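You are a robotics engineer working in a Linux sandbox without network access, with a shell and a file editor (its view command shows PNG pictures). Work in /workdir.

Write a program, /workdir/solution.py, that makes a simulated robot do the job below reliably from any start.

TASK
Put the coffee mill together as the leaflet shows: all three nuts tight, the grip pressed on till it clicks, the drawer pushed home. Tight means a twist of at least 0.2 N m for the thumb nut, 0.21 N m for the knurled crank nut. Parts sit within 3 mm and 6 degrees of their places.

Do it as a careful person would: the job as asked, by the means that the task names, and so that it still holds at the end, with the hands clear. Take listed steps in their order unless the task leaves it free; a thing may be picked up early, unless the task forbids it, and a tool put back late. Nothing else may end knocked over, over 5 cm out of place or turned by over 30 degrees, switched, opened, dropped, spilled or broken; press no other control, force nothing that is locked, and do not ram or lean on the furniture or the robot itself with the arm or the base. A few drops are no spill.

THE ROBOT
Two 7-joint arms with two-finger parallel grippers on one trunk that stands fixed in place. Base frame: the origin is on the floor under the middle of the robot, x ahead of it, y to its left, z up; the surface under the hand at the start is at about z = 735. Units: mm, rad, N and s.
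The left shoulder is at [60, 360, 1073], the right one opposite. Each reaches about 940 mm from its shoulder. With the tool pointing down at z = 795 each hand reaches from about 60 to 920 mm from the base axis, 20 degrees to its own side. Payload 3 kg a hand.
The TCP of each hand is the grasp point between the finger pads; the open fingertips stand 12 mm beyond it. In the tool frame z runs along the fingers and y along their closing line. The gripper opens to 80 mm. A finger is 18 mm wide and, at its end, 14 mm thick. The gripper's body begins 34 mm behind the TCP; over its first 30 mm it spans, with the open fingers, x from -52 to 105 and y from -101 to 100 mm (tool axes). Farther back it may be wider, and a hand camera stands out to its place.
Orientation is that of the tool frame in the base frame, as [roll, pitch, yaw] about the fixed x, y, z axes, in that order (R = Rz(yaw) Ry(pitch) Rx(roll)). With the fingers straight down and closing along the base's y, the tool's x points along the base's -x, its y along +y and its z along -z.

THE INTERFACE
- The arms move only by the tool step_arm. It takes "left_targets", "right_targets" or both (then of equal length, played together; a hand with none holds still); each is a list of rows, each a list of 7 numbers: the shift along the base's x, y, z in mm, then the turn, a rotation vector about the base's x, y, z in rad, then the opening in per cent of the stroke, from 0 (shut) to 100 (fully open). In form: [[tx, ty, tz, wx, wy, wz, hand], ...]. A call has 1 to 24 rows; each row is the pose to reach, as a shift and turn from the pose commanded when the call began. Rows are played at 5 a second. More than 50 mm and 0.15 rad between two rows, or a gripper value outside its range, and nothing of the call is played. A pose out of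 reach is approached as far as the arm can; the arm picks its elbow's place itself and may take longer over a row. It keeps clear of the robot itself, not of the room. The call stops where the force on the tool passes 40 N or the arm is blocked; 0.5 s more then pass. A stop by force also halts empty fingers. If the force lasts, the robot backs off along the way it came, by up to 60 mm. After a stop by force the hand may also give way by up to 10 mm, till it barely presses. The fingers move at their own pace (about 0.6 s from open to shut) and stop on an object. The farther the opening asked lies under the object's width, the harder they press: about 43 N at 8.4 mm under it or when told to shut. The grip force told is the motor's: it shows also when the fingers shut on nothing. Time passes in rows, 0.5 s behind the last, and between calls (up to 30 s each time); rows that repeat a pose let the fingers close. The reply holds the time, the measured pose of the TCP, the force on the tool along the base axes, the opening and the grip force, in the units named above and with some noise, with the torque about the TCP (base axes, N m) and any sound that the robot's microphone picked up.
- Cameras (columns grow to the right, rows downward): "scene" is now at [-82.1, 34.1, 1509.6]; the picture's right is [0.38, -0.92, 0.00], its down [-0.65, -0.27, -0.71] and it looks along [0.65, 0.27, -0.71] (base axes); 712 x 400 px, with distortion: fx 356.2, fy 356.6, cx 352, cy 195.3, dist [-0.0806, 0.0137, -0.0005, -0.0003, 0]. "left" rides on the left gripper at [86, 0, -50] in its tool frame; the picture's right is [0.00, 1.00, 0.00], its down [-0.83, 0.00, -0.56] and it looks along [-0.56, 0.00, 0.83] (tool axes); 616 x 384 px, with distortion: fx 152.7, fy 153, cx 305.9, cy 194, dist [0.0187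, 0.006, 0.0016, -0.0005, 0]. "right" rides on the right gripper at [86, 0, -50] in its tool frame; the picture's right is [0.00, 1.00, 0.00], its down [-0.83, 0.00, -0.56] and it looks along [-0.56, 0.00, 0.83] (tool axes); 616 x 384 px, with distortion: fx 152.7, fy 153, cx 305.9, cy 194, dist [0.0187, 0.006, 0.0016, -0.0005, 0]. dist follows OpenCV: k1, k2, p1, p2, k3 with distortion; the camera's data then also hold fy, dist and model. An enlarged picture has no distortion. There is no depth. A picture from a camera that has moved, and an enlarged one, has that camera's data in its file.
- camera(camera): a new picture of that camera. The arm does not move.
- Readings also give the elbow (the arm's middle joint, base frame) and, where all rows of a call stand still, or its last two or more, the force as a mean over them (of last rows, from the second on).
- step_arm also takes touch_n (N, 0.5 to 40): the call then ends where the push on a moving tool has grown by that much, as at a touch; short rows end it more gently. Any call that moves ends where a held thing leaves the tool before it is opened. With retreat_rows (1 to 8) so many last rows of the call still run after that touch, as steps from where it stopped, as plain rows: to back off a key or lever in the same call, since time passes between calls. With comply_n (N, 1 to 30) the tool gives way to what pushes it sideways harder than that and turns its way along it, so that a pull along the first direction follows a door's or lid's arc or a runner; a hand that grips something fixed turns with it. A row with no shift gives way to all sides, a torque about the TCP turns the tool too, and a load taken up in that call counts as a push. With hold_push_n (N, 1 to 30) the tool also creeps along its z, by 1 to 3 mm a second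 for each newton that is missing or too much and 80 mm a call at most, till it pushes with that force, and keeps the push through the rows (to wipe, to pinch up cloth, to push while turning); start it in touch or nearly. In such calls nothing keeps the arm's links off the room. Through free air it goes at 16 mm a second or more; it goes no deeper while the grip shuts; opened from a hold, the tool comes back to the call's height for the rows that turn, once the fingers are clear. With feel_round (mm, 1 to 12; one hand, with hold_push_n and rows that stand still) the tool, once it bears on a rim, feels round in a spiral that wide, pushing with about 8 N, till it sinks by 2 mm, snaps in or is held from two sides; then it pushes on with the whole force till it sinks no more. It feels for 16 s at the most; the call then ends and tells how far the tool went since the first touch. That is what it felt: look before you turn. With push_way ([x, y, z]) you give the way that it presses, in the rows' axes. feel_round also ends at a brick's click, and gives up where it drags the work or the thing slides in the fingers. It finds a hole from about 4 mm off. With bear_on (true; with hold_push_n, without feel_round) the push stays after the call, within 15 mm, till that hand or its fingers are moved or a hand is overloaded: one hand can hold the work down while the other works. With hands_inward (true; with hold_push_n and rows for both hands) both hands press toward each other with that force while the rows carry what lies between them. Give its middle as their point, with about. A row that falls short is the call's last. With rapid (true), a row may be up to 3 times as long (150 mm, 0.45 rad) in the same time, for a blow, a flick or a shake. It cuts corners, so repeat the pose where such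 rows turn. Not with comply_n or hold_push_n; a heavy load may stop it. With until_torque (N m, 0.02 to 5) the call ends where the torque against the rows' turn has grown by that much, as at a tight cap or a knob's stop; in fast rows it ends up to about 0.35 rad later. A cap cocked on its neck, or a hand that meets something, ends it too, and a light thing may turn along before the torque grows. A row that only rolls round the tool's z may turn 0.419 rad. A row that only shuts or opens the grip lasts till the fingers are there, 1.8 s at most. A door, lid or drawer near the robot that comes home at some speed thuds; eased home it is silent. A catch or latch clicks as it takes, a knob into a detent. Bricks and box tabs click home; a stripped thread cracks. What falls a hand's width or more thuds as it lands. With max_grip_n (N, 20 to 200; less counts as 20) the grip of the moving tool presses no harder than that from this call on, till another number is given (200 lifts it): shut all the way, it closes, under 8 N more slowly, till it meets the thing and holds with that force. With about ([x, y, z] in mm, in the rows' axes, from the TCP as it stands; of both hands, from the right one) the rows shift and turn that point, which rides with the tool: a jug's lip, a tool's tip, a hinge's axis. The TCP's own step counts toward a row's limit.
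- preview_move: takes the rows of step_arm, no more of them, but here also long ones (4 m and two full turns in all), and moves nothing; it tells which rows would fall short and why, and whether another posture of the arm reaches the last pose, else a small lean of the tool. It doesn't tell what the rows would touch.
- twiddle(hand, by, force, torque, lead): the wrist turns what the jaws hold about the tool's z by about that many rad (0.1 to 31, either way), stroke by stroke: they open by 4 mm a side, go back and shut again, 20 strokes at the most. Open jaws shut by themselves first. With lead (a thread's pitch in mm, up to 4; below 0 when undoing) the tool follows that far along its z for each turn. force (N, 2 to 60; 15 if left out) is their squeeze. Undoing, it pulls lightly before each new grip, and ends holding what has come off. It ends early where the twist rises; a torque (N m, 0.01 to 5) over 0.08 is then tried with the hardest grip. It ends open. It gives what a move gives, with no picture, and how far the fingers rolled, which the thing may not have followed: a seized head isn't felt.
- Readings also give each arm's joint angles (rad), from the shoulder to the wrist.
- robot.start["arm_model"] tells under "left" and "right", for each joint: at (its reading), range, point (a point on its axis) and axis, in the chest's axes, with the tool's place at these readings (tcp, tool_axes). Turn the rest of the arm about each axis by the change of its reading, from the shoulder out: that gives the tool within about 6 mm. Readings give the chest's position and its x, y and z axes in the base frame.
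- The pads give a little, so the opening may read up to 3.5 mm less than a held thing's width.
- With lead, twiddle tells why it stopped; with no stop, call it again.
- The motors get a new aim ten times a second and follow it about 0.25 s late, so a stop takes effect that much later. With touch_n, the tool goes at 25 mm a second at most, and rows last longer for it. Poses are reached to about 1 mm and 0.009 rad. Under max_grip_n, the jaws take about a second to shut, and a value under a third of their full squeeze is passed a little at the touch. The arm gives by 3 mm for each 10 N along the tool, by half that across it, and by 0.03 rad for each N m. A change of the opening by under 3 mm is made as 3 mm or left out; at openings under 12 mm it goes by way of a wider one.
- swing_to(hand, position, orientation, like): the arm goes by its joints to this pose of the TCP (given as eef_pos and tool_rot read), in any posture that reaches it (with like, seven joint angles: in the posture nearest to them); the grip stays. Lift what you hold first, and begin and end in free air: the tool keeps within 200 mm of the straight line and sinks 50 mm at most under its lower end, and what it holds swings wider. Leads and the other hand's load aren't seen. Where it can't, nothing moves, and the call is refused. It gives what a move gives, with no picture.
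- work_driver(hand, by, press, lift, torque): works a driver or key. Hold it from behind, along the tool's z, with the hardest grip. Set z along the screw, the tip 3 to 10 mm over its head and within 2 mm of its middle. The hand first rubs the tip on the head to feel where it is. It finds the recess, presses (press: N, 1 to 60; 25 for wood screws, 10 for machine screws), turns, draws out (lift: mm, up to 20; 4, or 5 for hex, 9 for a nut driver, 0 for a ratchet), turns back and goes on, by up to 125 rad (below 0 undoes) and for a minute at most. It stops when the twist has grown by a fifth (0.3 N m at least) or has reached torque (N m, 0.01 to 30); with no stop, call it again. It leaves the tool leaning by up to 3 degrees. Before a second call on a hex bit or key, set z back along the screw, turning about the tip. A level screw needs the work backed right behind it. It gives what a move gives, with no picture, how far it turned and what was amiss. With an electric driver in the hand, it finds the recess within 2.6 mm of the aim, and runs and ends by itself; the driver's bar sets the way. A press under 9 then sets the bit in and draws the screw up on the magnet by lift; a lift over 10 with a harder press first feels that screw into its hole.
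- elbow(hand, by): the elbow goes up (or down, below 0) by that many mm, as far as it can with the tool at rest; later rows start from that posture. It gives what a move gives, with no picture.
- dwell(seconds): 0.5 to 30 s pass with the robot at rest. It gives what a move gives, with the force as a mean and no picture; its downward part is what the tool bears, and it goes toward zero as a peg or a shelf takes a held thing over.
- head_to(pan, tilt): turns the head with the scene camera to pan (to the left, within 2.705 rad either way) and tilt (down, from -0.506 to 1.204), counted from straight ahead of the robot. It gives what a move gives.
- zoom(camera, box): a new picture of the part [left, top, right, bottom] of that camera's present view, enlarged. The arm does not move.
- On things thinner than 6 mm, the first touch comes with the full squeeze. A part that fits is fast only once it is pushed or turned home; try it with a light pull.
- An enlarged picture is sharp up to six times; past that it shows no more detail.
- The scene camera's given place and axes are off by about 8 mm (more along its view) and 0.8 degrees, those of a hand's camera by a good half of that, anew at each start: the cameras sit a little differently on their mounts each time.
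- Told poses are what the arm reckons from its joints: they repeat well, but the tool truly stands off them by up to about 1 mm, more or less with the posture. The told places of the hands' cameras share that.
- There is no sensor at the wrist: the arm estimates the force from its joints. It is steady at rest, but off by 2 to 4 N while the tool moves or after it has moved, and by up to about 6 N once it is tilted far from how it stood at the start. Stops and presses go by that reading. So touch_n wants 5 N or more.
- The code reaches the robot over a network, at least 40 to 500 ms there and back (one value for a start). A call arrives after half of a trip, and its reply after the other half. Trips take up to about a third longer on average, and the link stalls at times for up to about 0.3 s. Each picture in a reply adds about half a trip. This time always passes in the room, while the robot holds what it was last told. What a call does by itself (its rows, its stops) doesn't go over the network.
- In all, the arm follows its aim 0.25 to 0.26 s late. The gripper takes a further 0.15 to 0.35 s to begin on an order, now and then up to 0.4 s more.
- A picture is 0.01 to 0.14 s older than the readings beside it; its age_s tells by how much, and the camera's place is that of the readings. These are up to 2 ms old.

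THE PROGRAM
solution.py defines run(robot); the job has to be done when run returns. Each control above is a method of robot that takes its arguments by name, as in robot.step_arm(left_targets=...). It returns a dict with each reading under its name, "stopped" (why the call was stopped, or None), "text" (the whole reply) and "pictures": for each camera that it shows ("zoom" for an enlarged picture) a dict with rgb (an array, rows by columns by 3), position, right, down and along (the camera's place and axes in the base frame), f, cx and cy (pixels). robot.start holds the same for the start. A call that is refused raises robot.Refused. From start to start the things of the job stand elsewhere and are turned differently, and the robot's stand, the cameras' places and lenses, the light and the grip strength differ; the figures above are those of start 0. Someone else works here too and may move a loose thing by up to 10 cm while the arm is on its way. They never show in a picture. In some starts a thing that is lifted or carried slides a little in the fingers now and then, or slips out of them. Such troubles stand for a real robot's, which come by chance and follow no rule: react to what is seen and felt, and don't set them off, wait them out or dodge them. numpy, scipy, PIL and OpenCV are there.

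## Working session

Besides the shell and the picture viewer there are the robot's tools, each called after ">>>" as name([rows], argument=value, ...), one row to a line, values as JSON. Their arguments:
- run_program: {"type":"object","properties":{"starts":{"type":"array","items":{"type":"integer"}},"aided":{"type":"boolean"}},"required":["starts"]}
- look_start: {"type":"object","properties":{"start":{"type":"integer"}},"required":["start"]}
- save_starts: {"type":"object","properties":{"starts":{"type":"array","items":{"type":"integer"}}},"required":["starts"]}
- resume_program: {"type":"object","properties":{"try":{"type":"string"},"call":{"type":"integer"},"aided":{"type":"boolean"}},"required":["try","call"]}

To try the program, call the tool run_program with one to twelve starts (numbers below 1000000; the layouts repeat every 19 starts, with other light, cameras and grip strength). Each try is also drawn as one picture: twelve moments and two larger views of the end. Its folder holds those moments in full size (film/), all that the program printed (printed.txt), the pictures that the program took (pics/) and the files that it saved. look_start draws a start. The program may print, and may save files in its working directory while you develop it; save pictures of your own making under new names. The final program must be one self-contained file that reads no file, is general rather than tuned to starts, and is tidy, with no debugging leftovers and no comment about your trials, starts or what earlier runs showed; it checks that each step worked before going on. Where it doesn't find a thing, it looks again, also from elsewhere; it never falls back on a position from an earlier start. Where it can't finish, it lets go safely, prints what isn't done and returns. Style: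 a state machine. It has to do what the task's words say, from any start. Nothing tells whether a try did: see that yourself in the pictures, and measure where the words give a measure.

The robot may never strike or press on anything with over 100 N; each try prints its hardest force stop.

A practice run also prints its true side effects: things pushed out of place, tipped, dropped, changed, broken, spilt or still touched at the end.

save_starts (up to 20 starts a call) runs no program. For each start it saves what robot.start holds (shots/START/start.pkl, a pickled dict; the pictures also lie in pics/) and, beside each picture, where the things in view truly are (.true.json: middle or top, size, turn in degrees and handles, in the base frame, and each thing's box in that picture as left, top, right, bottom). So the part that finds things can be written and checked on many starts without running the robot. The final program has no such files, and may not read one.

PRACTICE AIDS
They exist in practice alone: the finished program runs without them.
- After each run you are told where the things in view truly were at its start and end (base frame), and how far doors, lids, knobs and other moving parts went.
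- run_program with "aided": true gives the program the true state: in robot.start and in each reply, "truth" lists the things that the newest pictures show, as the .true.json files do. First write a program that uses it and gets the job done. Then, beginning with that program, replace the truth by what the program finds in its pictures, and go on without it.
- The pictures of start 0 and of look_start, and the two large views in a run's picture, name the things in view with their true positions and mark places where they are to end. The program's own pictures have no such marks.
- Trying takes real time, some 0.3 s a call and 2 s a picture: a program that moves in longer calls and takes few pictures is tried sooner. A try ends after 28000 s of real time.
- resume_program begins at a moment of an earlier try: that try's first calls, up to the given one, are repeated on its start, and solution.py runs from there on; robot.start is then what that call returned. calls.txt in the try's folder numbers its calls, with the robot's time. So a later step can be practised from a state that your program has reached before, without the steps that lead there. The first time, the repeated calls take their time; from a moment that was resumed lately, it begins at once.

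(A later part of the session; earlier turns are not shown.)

```bash
cd /workdir && cat src/a_geom.py src/c_see.py src/c_zfind.py
```

```text
from enum import Enum, auto
from functools import cached_property
from itertools import product
from typing import NamedTuple

import numpy as np
import cv2
from numpy.linalg import inv
from scipy.spatial import cKDTree
from scipy.spatial.transform import Rotation

PI = np.pi


# ---------------------------------------------------------------- poses

def rot(vector):
    return Rotation.from_rotvec(vector).as_matrix()


def rotvec(matrix):
    return Rotation.from_matrix(matrix).as_rotvec()


def pose(place=(0, 0, 0), turn=None):
    T = np.eye(4)
    T[:3, 3] = place
    if turn is not None:
        T[:3, :3] = turn
    return T


def flat(x=0.0, y=0.0, z=0.0, yaw=0.0):
    return pose((x, y, z), rot((0, 0, yaw)))


def nudge(change):
    return pose(change[:3], rot(change[3:]))


def apply(T, points):
    return np.asarray(points) @ T[:3, :3].T + T[:3, 3]


def raised(T, height):
    return flat(z=height) @ T


def yaw_of(T):
    return np.arctan2(T[1, 0] - T[0, 1], T[0, 0] + T[1, 1])


def tilt_of(T):
    return np.arccos(np.clip(T[2, 2], -1, 1))


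def wrap(angle, period=2 * PI):
    return (angle + period / 2) % period - period / 2


def unit(v):
    return v / (np.linalg.norm(v, axis=-1, keepdims=True) + 1e-12)


DOWN = pose(turn=np.diag([-1.0, 1.0, -1.0]))


# ---------------------------------------------------------------- solids

def segment(a, b, gap):
    """Points along a straight edge, each with the edge's direction."""
    a, b = np.asarray(a, float), np.asarray(b, float)
    n = max(1, round(np.linalg.norm(b - a) / gap))
    along = (np.arange(n)[:, None] + 0.5) / n
    return np.hstack([a + along * (b - a), np.tile(unit(b - a), (n, 1))])


def carry(T, edges):
    return np.hstack([apply(T, edges[:, :3]), edges[:, 3:6] @ T[:3, :3].T])


class Box:
    """A box; a single number for an axis stands for plus and minus that."""

    def __init__(self, x, y, z):
        self.ends = np.array([(-a, a) if np.isscalar(a) else a for a in (x, y, z)], float).T

    def distance(self, P):
        d = np.maximum(self.ends[0] - P, P - self.ends[1])
        return np.maximum(np.maximum(d[..., 0], d[..., 1]), d[..., 2])

    def edges(self, eye, gap):
        found = []
        for k in range(3):
            for i, j in ((0, 0), (0, 1), (1, 0), (1, 1)):
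                ends = self.ends.copy()
                ends[:, k - 1], ends[:, k - 2] = ends[i, k - 1], ends[j, k - 2]
                found.append(segment(*ends, gap))
        return np.vstack(found)


class Turned:
    """A solid of revolution from (radius, height) corners; `smooth` lists the rounded ones."""

    def __init__(self, corners, smooth=()):
        self.r, self.z = np.array(corners, float).T
        self.smooth, wide = smooth, self.r.max()
        self.ends = np.array([(-wide, -wide, self.z[0]), (wide, wide, self.z[-1])])

    def distance(self, P):
        z = P[..., 2]
        radius = np.interp(z, self.z + 1e-6 * np.arange(len(self.z)), self.r)
        return np.maximum(np.hypot(P[..., 0], P[..., 1]) - radius,
                          np.maximum(self.z[0] - z, z - self.z[-1]))

    def edges(self, eye, gap):
        far, side = max(np.hypot(eye[0], eye[1]), 1e-6), np.arctan2(eye[1], eye[0])
        r, z = np.r_[0, self.r, 0], np.r_[self.z[0], self.z, self.z[-1]]
        outward, upward = np.diff(z), -np.diff(r)
        found = []
        for i in range(1, len(r) - 1):
            n = max(10, int(2 * PI * r[i] / gap))
            a = (np.arange(n) + 0.5) * 2 * PI / n
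            if i - 1 in self.smooth:
                facing = [outward[k] * (far * np.cos(a - side) - r[i]) + upward[k] * (eye[2] - z[i]) > 0
                          for k in (i - 1, i)]
                a = a[facing[0] != facing[1]]
            c, s = np.cos(a), np.sin(a)
            found.append(np.c_[r[i] * c, r[i] * s, z[i] + 0 * c, -s, c, 0 * c])
            graze = (r[i] - upward[i] * (eye[2] - z[i]) / outward[i]) / far if outward[i] > 0 else 1
            if abs(graze) < 1:
                for b in (side - np.arccos(graze), side + np.arccos(graze)):
                    found.append(segment(*[(r[j] * np.cos(b), r[j] * np.sin(b), z[j]) for j in (i, i + 1)], gap))
        return np.vstack(found)


class Placed:
    """A solid at a pose."""

    def __init__(self, solid, at):
        self.solid, self.at, self.back = solid, at, inv(at)
        points = apply(at, corners_of(solid))
        self.ends = np.array([points.min(0), points.max(0)])

    def distance(self, P):
        return self.solid.distance(apply(self.back, P))

    def edges(self, eye, gap):
        return carry(self.at, self.solid.edges(apply(self.back, eye), gap))


def corners_of(solid):
    return np.array(list(product(*solid.ends.T)))


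def rod(radius, bottom, top):
    return Turned([(radius, bottom), (radius, top)])


class Solid:
    """A union of pieces with holes cut into it."""

    def __init__(self, *pieces, holes=()):
        self.pieces, self.holes = pieces, holes
        corners = np.vstack([piece.ends for piece in pieces])
        self.ends = np.array([corners.min(0), corners.max(0)])

    def distance(self, P):
        d = np.min([piece.distance(P) for piece in self.pieces], 0)
        for hole in self.holes:
            d = np.maximum(d, -hole.distance(P))
        return d

    def edges(self, eye, gap):
        """The creases and outlines that lie on the solid's surface."""
        found = []
        ring = np.arange(8)[:, None] * PI / 4 + 0.1
        for piece in (*self.pieces, *self.holes):
            E = piece.edges(eye, gap)
            u = unit(np.cross(E[:, 3:], (0.3, 0.5, 0.8)))[:, None]
            v = np.cross(E[:, None, 3:], u)
            inside = (self.distance(E[:, None, :3] + 0.2 * (u * np.cos(ring) + v * np.sin(ring))) < 0).sum(1)
            flush = (inside == 4) & (isinstance(piece, Box) or piece in self.holes)
            found.append(E[(inside > 0) & (inside < 8) & ~flush])
        return np.vstack(found)

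    def hides(self, P, eye):
        """Which points lie behind the solid, seen from the eye."""
        steps = np.r_[np.arange(0.5, 6, 0.5), np.arange(6, 40, 1.2), np.arange(40, 190, 2.5)]
        rays = P[:, None] + unit(eye - P)[:, None] * steps[:, None]
        blocked = ((rays > self.ends[0]) & (rays < self.ends[1])).all(2)
        blocked &= steps < np.linalg.norm(eye - P, axis=1)[:, None]
        blocked[blocked] = self.distance(rays[blocked]) < -0.1
        return blocked.any(1)

    def outline(self, eye, gap):
        E = self.edges(eye, gap)
        return E[~self.hides(E[:, :3], eye)]

    @cached_property
    def skin(self):
        """Points all over the surface."""
        gap = max(4, np.ptp(self.ends, axis=0).max() / 40)
        P = np.stack(np.meshgrid(*[np.arange(low - 1, high + gap, gap) for low, high in self.ends.T]), -1).reshape(-1, 3)
        P = P[abs(self.distance(P)) < 0.6 * gap]
        for _ in range(3):
            slope = np.stack([self.distance(P + step) - self.distance(P - step) for step in 0.01 * np.eye(3)], -1)
            P = P - self.distance(P)[:, None] * unit(slope)
        return P[abs(self.distance(P)) < 0.5]


# ---------------------------------------------------------------- seeing

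class View:
    """A picture with its camera's pose; `blinds` are (solid, pose) pairs that may hide things."""

    def __init__(self, picture, camera=None, blinds=()):
        self.f = np.array([picture["f"], picture.get("fy", picture["f"])])
        self.centre = np.array([picture["cx"], picture["cy"]])
        self.dist = np.array(picture.get("dist", np.zeros(5)), float)
        self.rgb = picture["rgb"]
        self.size = np.array(self.rgb.shape[1::-1])
        self.T = camera_pose(picture) if camera is None else camera
        self.blinds = list(blinds)
        self.image = cv2.GaussianBlur(self.rgb.astype(np.float32), (0, 0), 0.7)
        self.fields = {}

    @property
    def matrix(self):
        return np.array([(self.f[0], 0, self.centre[0]), (0, self.f[1], self.centre[1]), (0, 0, 1)]) @ inv(self.T)[:3]

    def project(self, P):
        q = apply(self.matrix, P)
        return q[..., :2] / np.maximum(q[..., 2:], 1e-3)

    def scale(self, point):
        """Pixels for each mm at a point."""
        return self.f[0] / max(apply(inv(self.T), point)[2], 1.0)

    def inside(self, pixels, margin=3):
        return ((pixels > margin) & (pixels < self.size - 1 - margin)).all(-1)

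    def across(self, edges):
        """Pixels of edge points and the unit normals there."""
        pixels = self.project(edges[:, :3])
        along = unit(self.project(edges[:, :3] + 0.1 * edges[:, 3:]) - pixels)
        return pixels, np.c_[along[:, 1], -along[:, 0]]

    def outline(self, shape, T, gap):
        eye = self.T[:3, 3]
        E = shape.outline(apply(inv(T), eye), gap)
        P = apply(T, E[:, :3])
        keep = self.inside(self.project(P))
        for solid, place in self.blinds:
            keep[keep] = ~solid.hides(apply(inv(place), P[keep]), apply(inv(place), eye))
        return E[keep]

    def seek(self, pixels, normals, reach):
        """How far along its normal the best image edge lies from each pixel, and its contrast."""
        d = np.arange(-reach - 1, reach + 1.01, 0.5)
        along = np.c_[-normals[:, 1], normals[:, 0]]
        line = (pixels[:, None] + normals[:, None] * d[:, None])
        strip = np.mean([sample(self.image, line + k * along[:, None], cv2.INTER_CUBIC) for k in (-2, 0, 2)], 0)
        slope = np.linalg.norm(strip[:, 2:] - strip[:, :-2], axis=2)
        a, b, c = slope[:, :-2], slope[:, 1:-1], slope[:, 2:]
        peak = (b > a) & (b >= c) & (b > 3)
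        offset = d[2:-2] + 0.25 * (a - c) / np.minimum(a - 2 * b + c, -1e-6) * peak
        best = (peak * b / (b + 15) * np.exp(-0.5 * (offset / (0.6 * reach)) ** 2)).argmax(1)
        each = np.arange(len(best))
        return offset[each, best], (b * peak)[each, best]

    def field(self, blur):
        blur = 2.0 ** (round(2 * np.log2(max(blur, 0.7))) / 2)
        if blur not in self.fields:
            self.fields[blur] = edge_field(self.rgb, blur)
        return self.fields[blur]


def edge_field(image, blur):
    """Edge strength (0 to 1) times the cosine and sine of twice the edge normal's angle."""
    soft = cv2.GaussianBlur(image.astype(np.float32), (0, 0), max(0.7, blur / 2))
    gx, gy = (cv2.Sobel(soft, cv2.CV_32F, *d, scale=max(1, blur / 1.4) / 8) for d in ((1, 0), (0, 1)))
    xx, yy, xy = (gx * gx).sum(2), (gy * gy).sum(2), (gx * gy).sum(2)
    return cv2.GaussianBlur(np.dstack([xx - yy, 2 * xy]) / (xx + yy + 40)[..., None], (0, 0), blur / 2)


def doubled(normals):
    return np.c_[normals[:, 0] ** 2 - normals[:, 1] ** 2, 2 * normals[:, 0] * normals[:, 1]].astype(np.float32)


def camera_pose(picture):
    u, _, v = np.linalg.svd(np.array([picture["right"], picture["down"], picture["along"]]).T)
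    return pose(picture["position"], u @ v)


def sample(image, pixels, how=cv2.INTER_LINEAR):
    pixels = pixels.astype(np.float32)
    return cv2.remap(image, pixels[..., 0], pixels[..., 1], how, borderMode=cv2.BORDER_CONSTANT)


def agreement(view, edges, shifts, blur):
    """For each shift of the edges, the sum of their agreement with the picture's edges."""
    seen = sample(view.field(blur), view.project(edges[None, :, :3] + shifts[:, None]))
    return np.einsum("spk,pk->s", seen, doubled(view.across(edges)[1]))


def snap(outline, T, views, spread, reaches, pivot=None):
    """Moves pose T till the edges from outline(view, T) lie on the pictures' edges.

    `spread` is how far each of the six degrees of freedom may be off, about the frame `pivot`.
    Returns the pose and the share of the edge points that met an edge.
    """
    pivot = T if pivot is None else pivot
    start, back, x = T, inv(pivot), np.zeros(6)
    tiny = np.diag([1e-2] * 3 + [1e-4] * 3)
    prior = np.diag(np.asarray(spread, float) ** -2)

    def placed(change):
        return pivot @ nudge(change) @ back @ start

    for k, reach in enumerate(reaches):
        if k in (0, 2):
            outlines = [outline(view, placed(x)) for view in views]
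        rows, gaps, weights = [], [], []
        for view, E in zip(views, outlines):
            if len(E):
                pixels, normals = view.across(carry(placed(x), E))
                offset, contrast = view.seek(pixels, normals, reach)
                rows.append(np.array([((view.project(apply(placed(x + d), E[:, :3])) - pixels) * normals).sum(1) / d.sum()
                                      for d in tiny]).T)
                gaps.append(offset)
                weights.append(contrast / (contrast + 8))
        if not rows:
            return start, 0.0
        J, gap, weight = np.vstack(rows), np.concatenate(gaps), np.concatenate(weights)
        change = np.zeros(6)
        for soft in np.geomspace(reach, max(0.7, reach / 4), 8):
            w = weight / (1 + ((gap - J @ change) / soft) ** 2) ** 2 / 4
            change = np.linalg.solve(J.T @ (J * w[:, None]) + prior, J.T @ (w * gap) - prior @ x)
        x = x + change
    met = (abs(gap - J @ change) < 1.2) & (weight > 0.35)
    return placed(x), float(met.mean())


def refine(shape, T, views, spread, pivot=None, reaches=(8, 5, 4, 3, 2.5)):
    def outline(view, place):
        return view.outline(shape, place, max(0.5, 4.5 / view.scale(place[:3, 3])))
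    return snap(outline, T, views, spread, reaches, pivot)


def search(shape, T, views, axes, span, grain, turns=(np.eye(4),)):
    """For each pose turn @ T its best shift by up to `span` along two axes; the best come first."""
    steps = np.arange(-span, span + grain / 2, grain)
    shifts = np.stack(np.meshgrid(steps, steps), -1).reshape(-1, 2) @ np.asarray(axes, float)
    found = []
    for turn in turns:
        place, total, count = turn @ T, np.zeros(len(shifts)), 0
        for view in views:
            E = carry(place, view.outline(shape, place, 2.5 * grain))
            if len(E):
                total += agreement(view, E, shifts, grain * view.scale(place[:3, 3]))
                count += len(E)
        found.append((total.max() / (count + 5), pose(shifts[total.argmax()]) @ place))
    return [place for _, place in sorted(found, key=lambda pair: -pair[0])]


def best_fit(shape, starts, views, spread, pivot=None):
    return max((refine(shape, T, views, spread, pivot) for T in starts), key=lambda fit: fit[1])


def about(T, vector):
    """A turn by a rotation vector given in frame T, about its origin."""
    return T @ pose(turn=rot(vector)) @ inv(T)


# ---------------------------------------------------------------- finding things on the table

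LEVELS = dict(leaflet=(0, 88), case=(DECK,), drawer=(37.5,), hopper=(45,), bridge=(10,), block=(BLOCK,),
              crank=(10,), ring=(27,), thumb=(BLOCK,), grip=(24.6,), knurled=(16,))
PERIODS = dict(leaflet=2 * PI, case=PI, drawer=2 * PI, bridge=PI, block=PI / 2, crank=2 * PI)
ON_TABLE = (5, 5, 0.5, 0.003, 0.003, 0.1)
XY = np.eye(3)[:2]


class Chart:
    """Pictures laid together on level planes over a rectangle of the table."""

    CELL = 2.0

    def __init__(self, views, low, high, table):
        self.views, self.fields = views, {}
        self.cells = np.dstack(np.meshgrid(*[np.arange(a, b, self.CELL) for a, b in zip(low, high)], [table]))
        self.allowed = np.ones(self.cells.shape[:2], bool)

    def table_top(self):
        """The corners of the largest plain area, which is the table's top."""
        seen = np.any([view.inside(view.project(self.cells), 12) for view in self.views], 0)
        plain = (np.linalg.norm(self.field(0), axis=2) < 0.35) & seen
        _, labels, sizes, _ = cv2.connectedComponentsWithStats(cv2.erode(plain.astype(np.uint8), np.ones((5, 5))))
        return cv2.convexHull(self.cells[labels == 1 + sizes[1:, -1].argmax()][:, :2].astype(np.float32))[:, 0]

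    def field(self, level):
        if level not in self.fields:
            size = 2 * np.array(self.cells.shape[1::-1])
            total, count = np.zeros((*size[::-1], 2), np.float32), np.full((*size[::-1], 1), 1e-3, np.float32)
            corner = self.cells[0, 0] + (-self.CELL / 4, -self.CELL / 4, level)
            plane = np.array([(self.CELL / 2, 0, 0, 0), (0, self.CELL / 2, 0, 0), (*corner, 1)]).T
            for view in self.views:
                image = np.dstack([view.rgb, np.ones(view.rgb.shape[:2], np.uint8)])
                image = cv2.warpPerspective(image, view.matrix @ plane, size, flags=cv2.INTER_LINEAR | cv2.WARP_INVERSE_MAP)
                seen = cv2.erode(image[..., 3], np.ones((9, 9)))
                x, y, w, h = cv2.boundingRect(seen)
                part = np.s_[y:y + h, x:x + w]
                if w:
                    total[part] += edge_field(image[part][..., :3], 1.4) * seen[part][..., None]
                    count[part] += seen[part][..., None]
            self.fields[level] = cv2.resize(cv2.GaussianBlur(total / count, (0, 0), 1.2), size // 2, interpolation=cv2.INTER_AREA)
        return self.fields[level]

    def match(self, edges, level):
        """For each cell, how well the edges at one level of a part that stands there agree with the pictures."""
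        edges = edges[abs(edges[:, 2] - level) < 2.3]
        spots = np.round(edges[:, :2] / self.CELL).astype(int)
        half = abs(spots).max(0)
        stencil = np.zeros((*(2 * half[::-1] + 1), 2), np.float32)
        np.add.at(stencil, tuple((spots + half).T[::-1]), -doubled(edges[:, 3:5]) / len(edges))
        return sum(cv2.filter2D(self.field(level)[..., k], -1, stencil[..., k], borderType=cv2.BORDER_CONSTANT) for k in (0, 1))

    def guesses(self, kind, others, count):
        """The likeliest poses of a part, away from the other things."""
        shape = SHAPES[kind]
        edges = shape.outline(np.array([0, 0, 1e4]), 1.0)
        edges = edges[abs(edges[:, 5]) < 0.1]
        yaws = np.arange(0, PERIODS.get(kind, 1e-3), 3.6 / abs(shape.ends[:, :2]).max())
        best, turn = np.zeros((2, *self.allowed.shape))
        for yaw in yaws[np.sin(yaws) < -0.6] if kind == "leaflet" else yaws:
            score = np.prod([self.match(carry(flat(yaw=yaw), edges), level).clip(0) for level in LEVELS[kind]], 0)
            turn, best = np.where(score > best, yaw, turn), np.maximum(best, score)
        best[~self.allowed] = -1
        for other in others:
            footprint = Box(*other.shape.ends.T[:2], 1e4) if other.kind in PERIODS else rod(other.shape.ends[1, 0], -1e4, 1e4)
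            best[footprint.distance(apply(inv(other.T), self.cells)) < 6] = -1
        found = []
        for _ in range(count):
            at = np.unravel_index(best.argmax(), best.shape)
            found.append(flat(*self.cells[at], turn[at]))
            best[np.linalg.norm(self.cells - self.cells[at], axis=2) < 6 + 0.6 * shape.ends[1, 0]] = -1
        return found

    def find(self, kind, others, count=3):
        """Fits of a part at its likeliest places, as (score, pose), the best first."""
        shape, fits = SHAPES[kind], []
        for T in self.guesses(kind, others, count):
            corners = apply(T, [(x, y, 0) for x in shape.ends[:, 0] for y in shape.ends[:, 1]] + [(0, 0, 0)])
            views = [view for view in self.views if view.inside(view.project(corners)).any()]
            if kind == "leaflet":
                T = search(shape, T, views, T[:3, :2].T * [[1], [0.1]], 70, 3)[0]
            turns = [about(T, (0, 0, a)) for a in np.arange(0, PI, 0.13)] if kind == "ring" else [np.eye(4)]
            T, share = refine(shape, search(shape, T, views, XY, 3, 1, turns)[0], views, ON_TABLE, reaches=(4, 3, 2.5))
            fits.append((likeness(shape, T, views), T))
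        return sorted(fits, key=lambda fit: -fit[0])


def likeness(shape, T, views, region=None):
    """The mean agreement of a part's outline, or of what lies in a region of it, with the pictures' edges."""
    total, count = 0, 10
    for view in views:
        E = view.outline(shape, T, 2.0)
        E = E if region is None else E[region.distance(E[:, :3]) < 0]
        if len(E):
            total, count = total + agreement(view, carry(T, E), np.zeros((1, 3)), 1)[0], count + len(E)
    return total / count


def inside_by(corners, P):
    """How far points lie inside a convex polygon."""
    along = unit(np.roll(corners, -1, 0) - corners)
    inward = np.c_[-along[:, 1], along[:, 0]]
    inward *= np.sign(((corners.mean(0) - corners) * inward).sum(1))[:, None]
    return (P[..., :2] @ inward.T - (corners * inward).sum(1)).min(-1)
```

>>> run_program(starts=[1,17,2,6,12,4], aided=true)

```text
start 1: the program ran to its end; ended at 828 s after 273 calls; force stops 0; side effects: none; picture: runs/026_start1/film.png
truly, at the start (base frame, mm): coffee mill case middle [788.0, 288.0, 808.0], turned -103.0 degrees; ring burr middle [669.0, 590.0, 748.0], turned -47.0 degrees; burr spindle middle [551.0, 479.0, 804.0], turned -87.0 degrees; brass mill hopper middle [588.0, 759.0, 757.0], turned -167.0 degrees; bearing bridge middle [473.0, 698.0, 740.0], turned 64.0 degrees; mill crank middle [544.0, 190.0, 748.0], turned 0.0 degrees; wooden mill drawer middle [561.0, 332.0, 754.0], turned -71.0 degrees; thumb nut middle [460.0, 69.0, 742.0], turned -16.0 degrees; thumb nut middle [469.0, -88.0, 742.0], turned 136.0 degrees; knurled crank nut middle [652.0, 36.0, 745.0], turned 165.0 degrees; crank grip middle [594.0, -65.0, 752.0], turned -109.0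 degrees; table up button middle [395.0, -60.0, 692.0], slid to -0.0 (shut 0.0, open 2.0); table down button middle [395.0, -103.0, 692.0], slid to -0.0 (shut 0.0, open 2.0)
truly, at the end (base frame, mm): coffee mill case middle [788.0, 288.0, 808.0], turned -103.0 degrees; ring burr middle [788.0, 288.0, 814.0], turned -103.0 degrees; burr spindle middle [789.0, 289.0, 852.0], turned 12.0 degrees; brass mill hopper middle [588.0, 759.0, 757.0], turned -167.0 degrees; bearing bridge middle [789.0, 288.0, 866.0], turned -103.0 degrees; mill crank middle [830.0, 298.0, 900.0], turned 12.0 degrees; wooden mill drawer middle [561.0, 332.0, 754.0], turned -71.0 degrees; thumb nut middle [460.0, 69.0, 742.0], turned -16.0 degrees; thumb nut middle [469.0, -88.0, 742.0], turned 136.0 degrees; knurled crank nut middle [791.0, 289.0, 918.0], turned -36.0 degrees; crank grip middle [594.0, -65.0, 752.0], turned -109.0 degrees
truly, parts that move: table up button slides from 0 (shut) to 2 (open) mm: -0 at the start, -0 to -0 on the way, -0 at the end; table down button slides from 0 (shut) to 2 (open) mm: -0 at the start, -0 to -0 on the way, -0 at the end; sit-stand table top slides from 0 (shut) to 400 (open) mm: -0 at the start, -0 to -0 on the way, -0 at the end
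Not done: knurled, grip, drawer

start 17: the program ran to its end; ended at 561 s after 271 calls; force stops 0; side effects: none; picture: runs/026_start17/film.png
truly, at the start (base frame, mm): coffee mill case middle [666.0, -118.0, 808.0], turned -16.0 degrees; ring burr middle [514.0, -172.0, 748.0], turned -110.0 degrees; burr spindle middle [715.0, -340.0, 804.0], turned -55.0 degrees; brass mill hopper middle [570.0, -474.0, 757.0], turned -72.0 degrees; bearing bridge middle [538.0, 18.0, 740.0], turned -179.0 degrees; mill crank middle [742.0, -488.0, 748.0], turned -94.0 degrees; wooden mill drawer middle [820.0, -593.0, 754.0], turned 174.0 degrees; thumb nut middle [611.0, -782.0, 742.0], turned -98.0 degrees; thumb nut middle [613.0, -385.0, 742.0], turned -44.0 degrees; knurled crank nut middle [491.0, -612.0, 745.0], turned 81.0 degrees; crank grip middle [565.0, -648.0, 752.0], turned -158.0 degrees
truly, at the end (base frame, mm): coffee mill case middle [666.0, -118.0, 808.0], turned -16.0 degrees; ring burr middle [666.0, -117.0, 814.0], turned -16.0 degrees; burr spindle middle [665.0, -116.0, 852.0], turned 108.0 degrees; brass mill hopper middle [570.0, -474.0, 757.0], turned -72.0 degrees; bearing bridge middle [665.0, -116.0, 866.0], turned 164.0 degrees; mill crank middle [652.0, -76.0, 900.0], turned 108.0 degrees; wooden mill drawer middle [820.0, -593.0, 754.0], turned 174.0 degrees; thumb nut middle [611.0, -782.0, 742.0], turned -98.0 degrees; thumb nut middle [613.0, -385.0, 742.0], turned -44.0 degrees; knurled crank nut middle [664.0, -114.0, 919.0], turned 37.0 degrees; crank grip middle [565.0, -648.0, 752.0], turned -158.0 degrees
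truly, parts that move: sit-stand table top slides from 0 (shut) to 400 (open) mm: -0 at the start, -0 to -0 on the way, -0 at the end
Not done: knurled, grip, drawer

start 2: the program ran to its end; ended at 105 s after 72 calls; force stops 0; side effects: none; picture: runs/026_start2/film.png
truly, at the start (base frame, mm): coffee mill case middle [626.0, 311.0, 808.0], turned -163.0 degrees; ring burr middle [459.0, 700.0, 748.0], turned 71.0 degrees; burr spindle middle [654.0, 555.0, 804.0], turned -89.0 degrees; brass mill hopper middle [611.0, 743.0, 757.0], turned 163.0 degrees; bearing bridge middle [479.0, 548.0, 740.0], turned 78.0 degrees; mill crank middle [637.0, -55.0, 748.0], turned -12.0 degrees; wooden mill drawer middle [436.0, 376.0, 754.0], turned 177.0 degrees; thumb nut middle [584.0, 64.0, 742.0], turned 51.0 degrees; thumb nut middle [718.0, 156.0, 742.0], turned -121.0 degrees; knurled crank nut middle [396.0, 183.0, 745.0], turned 21.0 degrees; crank grip middle [458.0, 85.0, 752.0], turned -107.0 degrees; table up button middle [345.0, -10.0, 692.0], slid to -0.0 (shut 0.0, open 2.0); table down button middle [345.0, -53.0, 692.0], slid to -0.0 (shut 0.0, open 2.0); spindle block middle [654.0, 555.0, 742.0], turned -89.0 degrees
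truly, at the end (base frame, mm): coffee mill case middle [626.0, 311.0, 808.0], turned -163.0 degrees; ring burr middle [459.0, 700.0, 748.0], turned 71.0 degrees; burr spindle middle [654.0, 555.0, 804.0], turned -89.0 degrees; brass mill hopper middle [611.0, 743.0, 757.0], turned 163.0 degrees; bearing bridge middle [479.0, 548.0, 740.0], turned 78.0 degrees; mill crank middle [637.0, -55.0, 748.0], turned -12.0 degrees; wooden mill drawer middle [621.0, 333.0, 766.0], turned -163.0 degrees; thumb nut middle [584.0, 64.0, 742.0], turned 51.0 degrees; thumb nut middle [718.0, 156.0, 742.0], turned -121.0 degrees; knurled crank nut middle [396.0, 183.0, 745.0], turned 21.0 degrees; crank grip middle [458.0, 85.0, 752.0], turned -107.0 degrees
truly, parts that move: table up button slides from 0 (shut) to 2 (open) mm: -0 at the start, -0 to -0 on the way, -0 at the end; table down button slides from 0 (shut) to 2 (open) mm: -0 at the start, -0 to -0 on the way, -0 at the end; sit-stand table top slides from 0 (shut) to 400 (open) mm: -0 at the start, -0 to -0 on the way, -0 at the end
The mill is put together.

start 6: the program crashed; ended at 3 s after 9 calls; force stops 0; side effects: none; picture: runs/026_start6/film.png
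truly, at the start (base frame, mm): coffee mill case middle [614.0, 419.0, 808.0], turned -174.0 degrees; ring burr middle [608.0, 585.0, 748.0], turned -79.0 degrees; burr spindle middle [522.0, 588.0, 804.0], turned -93.0 degrees; brass mill hopper middle [410.0, 524.0, 757.0], turned -64.0 degrees; bearing bridge middle [629.0, 722.0, 740.0], turned 103.0 degrees; mill crank middle [446.0, 226.0, 748.0], turned -79.0 degrees; wooden mill drawer middle [667.0, 229.0, 754.0], turned -139.0 degrees; thumb nut middle [549.0, 273.0, 742.0], turned -19.0 degrees; thumb nut middle [464.0, 101.0, 742.0], turned 62.0 degrees; knurled crank nut middle [428.0, 423.0, 745.0], turned -33.0 degrees; crank grip middle [633.0, 51.0, 752.0], turned 125.0 degrees; spindle block middle [522.0, 588.0, 742.0], turned -93.0 degrees; table up button middle [345.0, -10.0, 692.0], slid to -0.0 (shut 0.0, open 2.0); table down button middle [345.0, -53.0, 692.0], slid to -0.0 (shut 0.0, open 2.0)
truly, at the end (base frame, mm): coffee mill case middle [614.0, 419.0, 808.0], turned -174.0 degrees; ring burr middle [608.0, 585.0, 748.0], turned -79.0 degrees; burr spindle middle [522.0, 588.0, 804.0], turned -93.0 degrees; brass mill hopper middle [410.0, 524.0, 757.0], turned -64.0 degrees; bearing bridge middle [629.0, 722.0, 740.0], turned 103.0 degrees; mill crank middle [446.0, 226.0, 748.0], turned -79.0 degrees; wooden mill drawer middle [667.0, 229.0, 754.0], turned -139.0 degrees; thumb nut middle [549.0, 273.0, 742.0], turned -19.0 degrees; thumb nut middle [464.0, 101.0, 742.0], turned 62.0 degrees; knurled crank nut middle [428.0, 423.0, 745.0], turned -33.0 degrees; crank grip middle [633.0, 51.0, 752.0], turned 125.0 degrees; spindle block middle [522.0, 588.0, 742.0], turned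 -93.0 degrees; table up button middle [345.0, -10.0, 692.0], slid to -0.0 (shut 0.0, open 2.0); table down button middle [345.0, -53.0, 692.0], slid to -0.0 (shut 0.0, open 2.0)
truly, parts that move: table up button slides from 0 (shut) to 2 (open) mm: -0 at the start, -0 to -0 on the way, -0 at the end; table down button slides from 0 (shut) to 2 (open) mm: -0 at the start, -0 to -0 on the way, -0 at the end
Traceback (most recent call last):
  File "solution.py", line 1322, in run
    Job(robot).run()
    ~~~~~~~~~~~~~~^^
  File "solution.py", line 1242, in run
    state = getattr(self, "on_" + state.name.lower())()
  File "solution.py", line 1421, in g
    r=f(s)
  File "solution.py", line 1434, in on_search
    j.call('camera',camera='scene'); j.call('camera',camera=j.plan.arm.side)
                                                            ^^^^^^^^^^^^^^^
AttributeError: 'NoneType' object has no attribute 'side'

start 12: the program ran to its end; ended at 1467 s after 389 calls; force stops 0; side effects: none; picture: runs/026_start12/film.png
truly, at the start (base frame, mm): coffee mill case middle [642.0, 372.0, 808.0], turned -39.0 degrees; ring burr middle [466.0, 427.0, 748.0], turned 26.0 degrees; burr spindle middle [565.0, 532.0, 804.0], turned -90.0 degrees; brass mill hopper middle [683.0, 698.0, 757.0], turned 73.0 degrees; bearing bridge middle [493.0, 704.0, 740.0], turned 134.0 degrees; mill crank middle [503.0, 116.0, 748.0], turned 149.0 degrees; wooden mill drawer middle [721.0, 132.0, 754.0], turned 106.0 degrees; thumb nut middle [500.0, 9.0, 742.0], turned 15.0 degrees; thumb nut middle [483.0, -81.0, 742.0], turned 148.0 degrees; knurled crank nut middle [565.0, 207.0, 745.0], turned -123.0 degrees; crank grip middle [593.0, 86.0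, 752.0], turned -61.0 degrees; spindle block middle [565.0, 532.0, 742.0], turned -90.0 degrees; table up button middle [395.0, -60.0, 692.0], slid to -0.0 (shut 0.0, open 2.0); table down button middle [395.0, -103.0, 692.0], slid to -0.0 (shut 0.0, open 2.0)
truly, at the end (base frame, mm): coffee mill case middle [641.0, 371.0, 808.0], turned -39.0 degrees; ring burr middle [641.0, 371.0, 814.0], turned -39.0 degrees; burr spindle middle [642.0, 371.0, 860.0], turned -60.0 degrees; brass mill hopper middle [641.0, 370.0, 837.0], turned 5.0 degrees; bearing bridge middle [641.0, 371.0, 866.0], turned 140.0 degrees; mill crank middle [678.0, 392.0, 910.0], turned 30.0 degrees; wooden mill drawer middle [721.0, 132.0, 754.0], turned 106.0 degrees; thumb nut middle [595.0, 409.0, 878.0], turned 80.0 degrees; thumb nut middle [688.0, 333.0, 878.0], turned 157.0 degrees; knurled crank nut middle [645.0, 372.0, 921.0], turned 36.0 degrees; crank grip middle [593.0, 86.0, 752.0], turned -61.0 degrees
truly, parts that move: table up button slides from 0 (shut) to 2 (open) mm: -0 at the start, -0 to -0 on the way, -0 at the end; table down button slides from 0 (shut) to 2 (open) mm: -0 at the start, -0 to -0 on the way, -0 at the end; sit-stand table top slides from 0 (shut) to 400 (open) mm: -0 at the start, -0 to -0 on the way, -0 at the end
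Not done: knurled, grip, drawer

start 4: the program ran to its end; ended at 2356 s after 549 calls; force stops 0; side effects: none; picture: runs/026_start4/film.png
truly, at the start (base frame, mm): coffee mill case middle [671.0, 388.0, 808.0], turned 26.0 degrees; ring burr middle [537.0, 253.0, 748.0], turned 6.0 degrees; burr spindle middle [631.0, 594.0, 804.0], turned -106.0 degrees; brass mill hopper middle [493.0, 560.0, 757.0], turned -102.0 degrees; bearing bridge middle [558.0, 744.0, 740.0], turned 34.0 degrees; mill crank middle [709.0, 45.0, 748.0], turned 163.0 degrees; wooden mill drawer middle [789.0, 208.0, 754.0], turned -87.0 degrees; thumb nut middle [495.0, 426.0, 742.0], turned 124.0 degrees; thumb nut middle [495.0, -91.0, 742.0], turned -87.0 degrees; knurled crank nut middle [550.0, 149.0, 745.0], turned -94.0 degrees; crank grip middle [451.0, 302.0, 752.0], turned -98.0 degrees; table up button middle [395.0, -60.0, 692.0], slid to -0.0 (shut 0.0, open 2.0); table down button middle [395.0, -103.0, 692.0], slid to -0.0 (shut 0.0, open 2.0)
truly, at the end (base frame, mm): coffee mill case middle [671.0, 387.0, 808.0], turned 26.0 degrees; ring burr middle [671.0, 388.0, 814.0], turned -154.0 degrees; burr spindle middle [671.0, 388.0, 852.0], turned -146.0 degrees; brass mill hopper middle [672.0, 389.0, 837.0], turned -165.0 degrees; bearing bridge middle [671.0, 387.0, 866.0], turned 26.0 degrees; mill crank middle [706.0, 410.0, 904.0], turned 32.0 degrees; wooden mill drawer middle [789.0, 208.0, 754.0], turned -87.0 degrees; thumb nut middle [617.0, 361.0, 878.0], turned 136.0 degrees; thumb nut middle [725.0, 413.0, 878.0], turned -42.0 degrees; knurled crank nut middle [673.0, 389.0, 913.0], turned -63.0 degrees; crank grip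 middle [451.0, 302.0, 752.0], turned -98.0 degrees
truly, parts that move: table up button slides from 0 (shut) to 2 (open) mm: -0 at the start, -0 to -0 on the way, -0 at the end; table down button slides from 0 (shut) to 2 (open) mm: -0 at the start, -0 to -0 on the way, -0 at the end; sit-stand table top slides from 0 (shut) to 400 (open) mm: -0 at the start, -0 to -0 on the way, -0 at the end
Not done: knurled, grip, drawer
```

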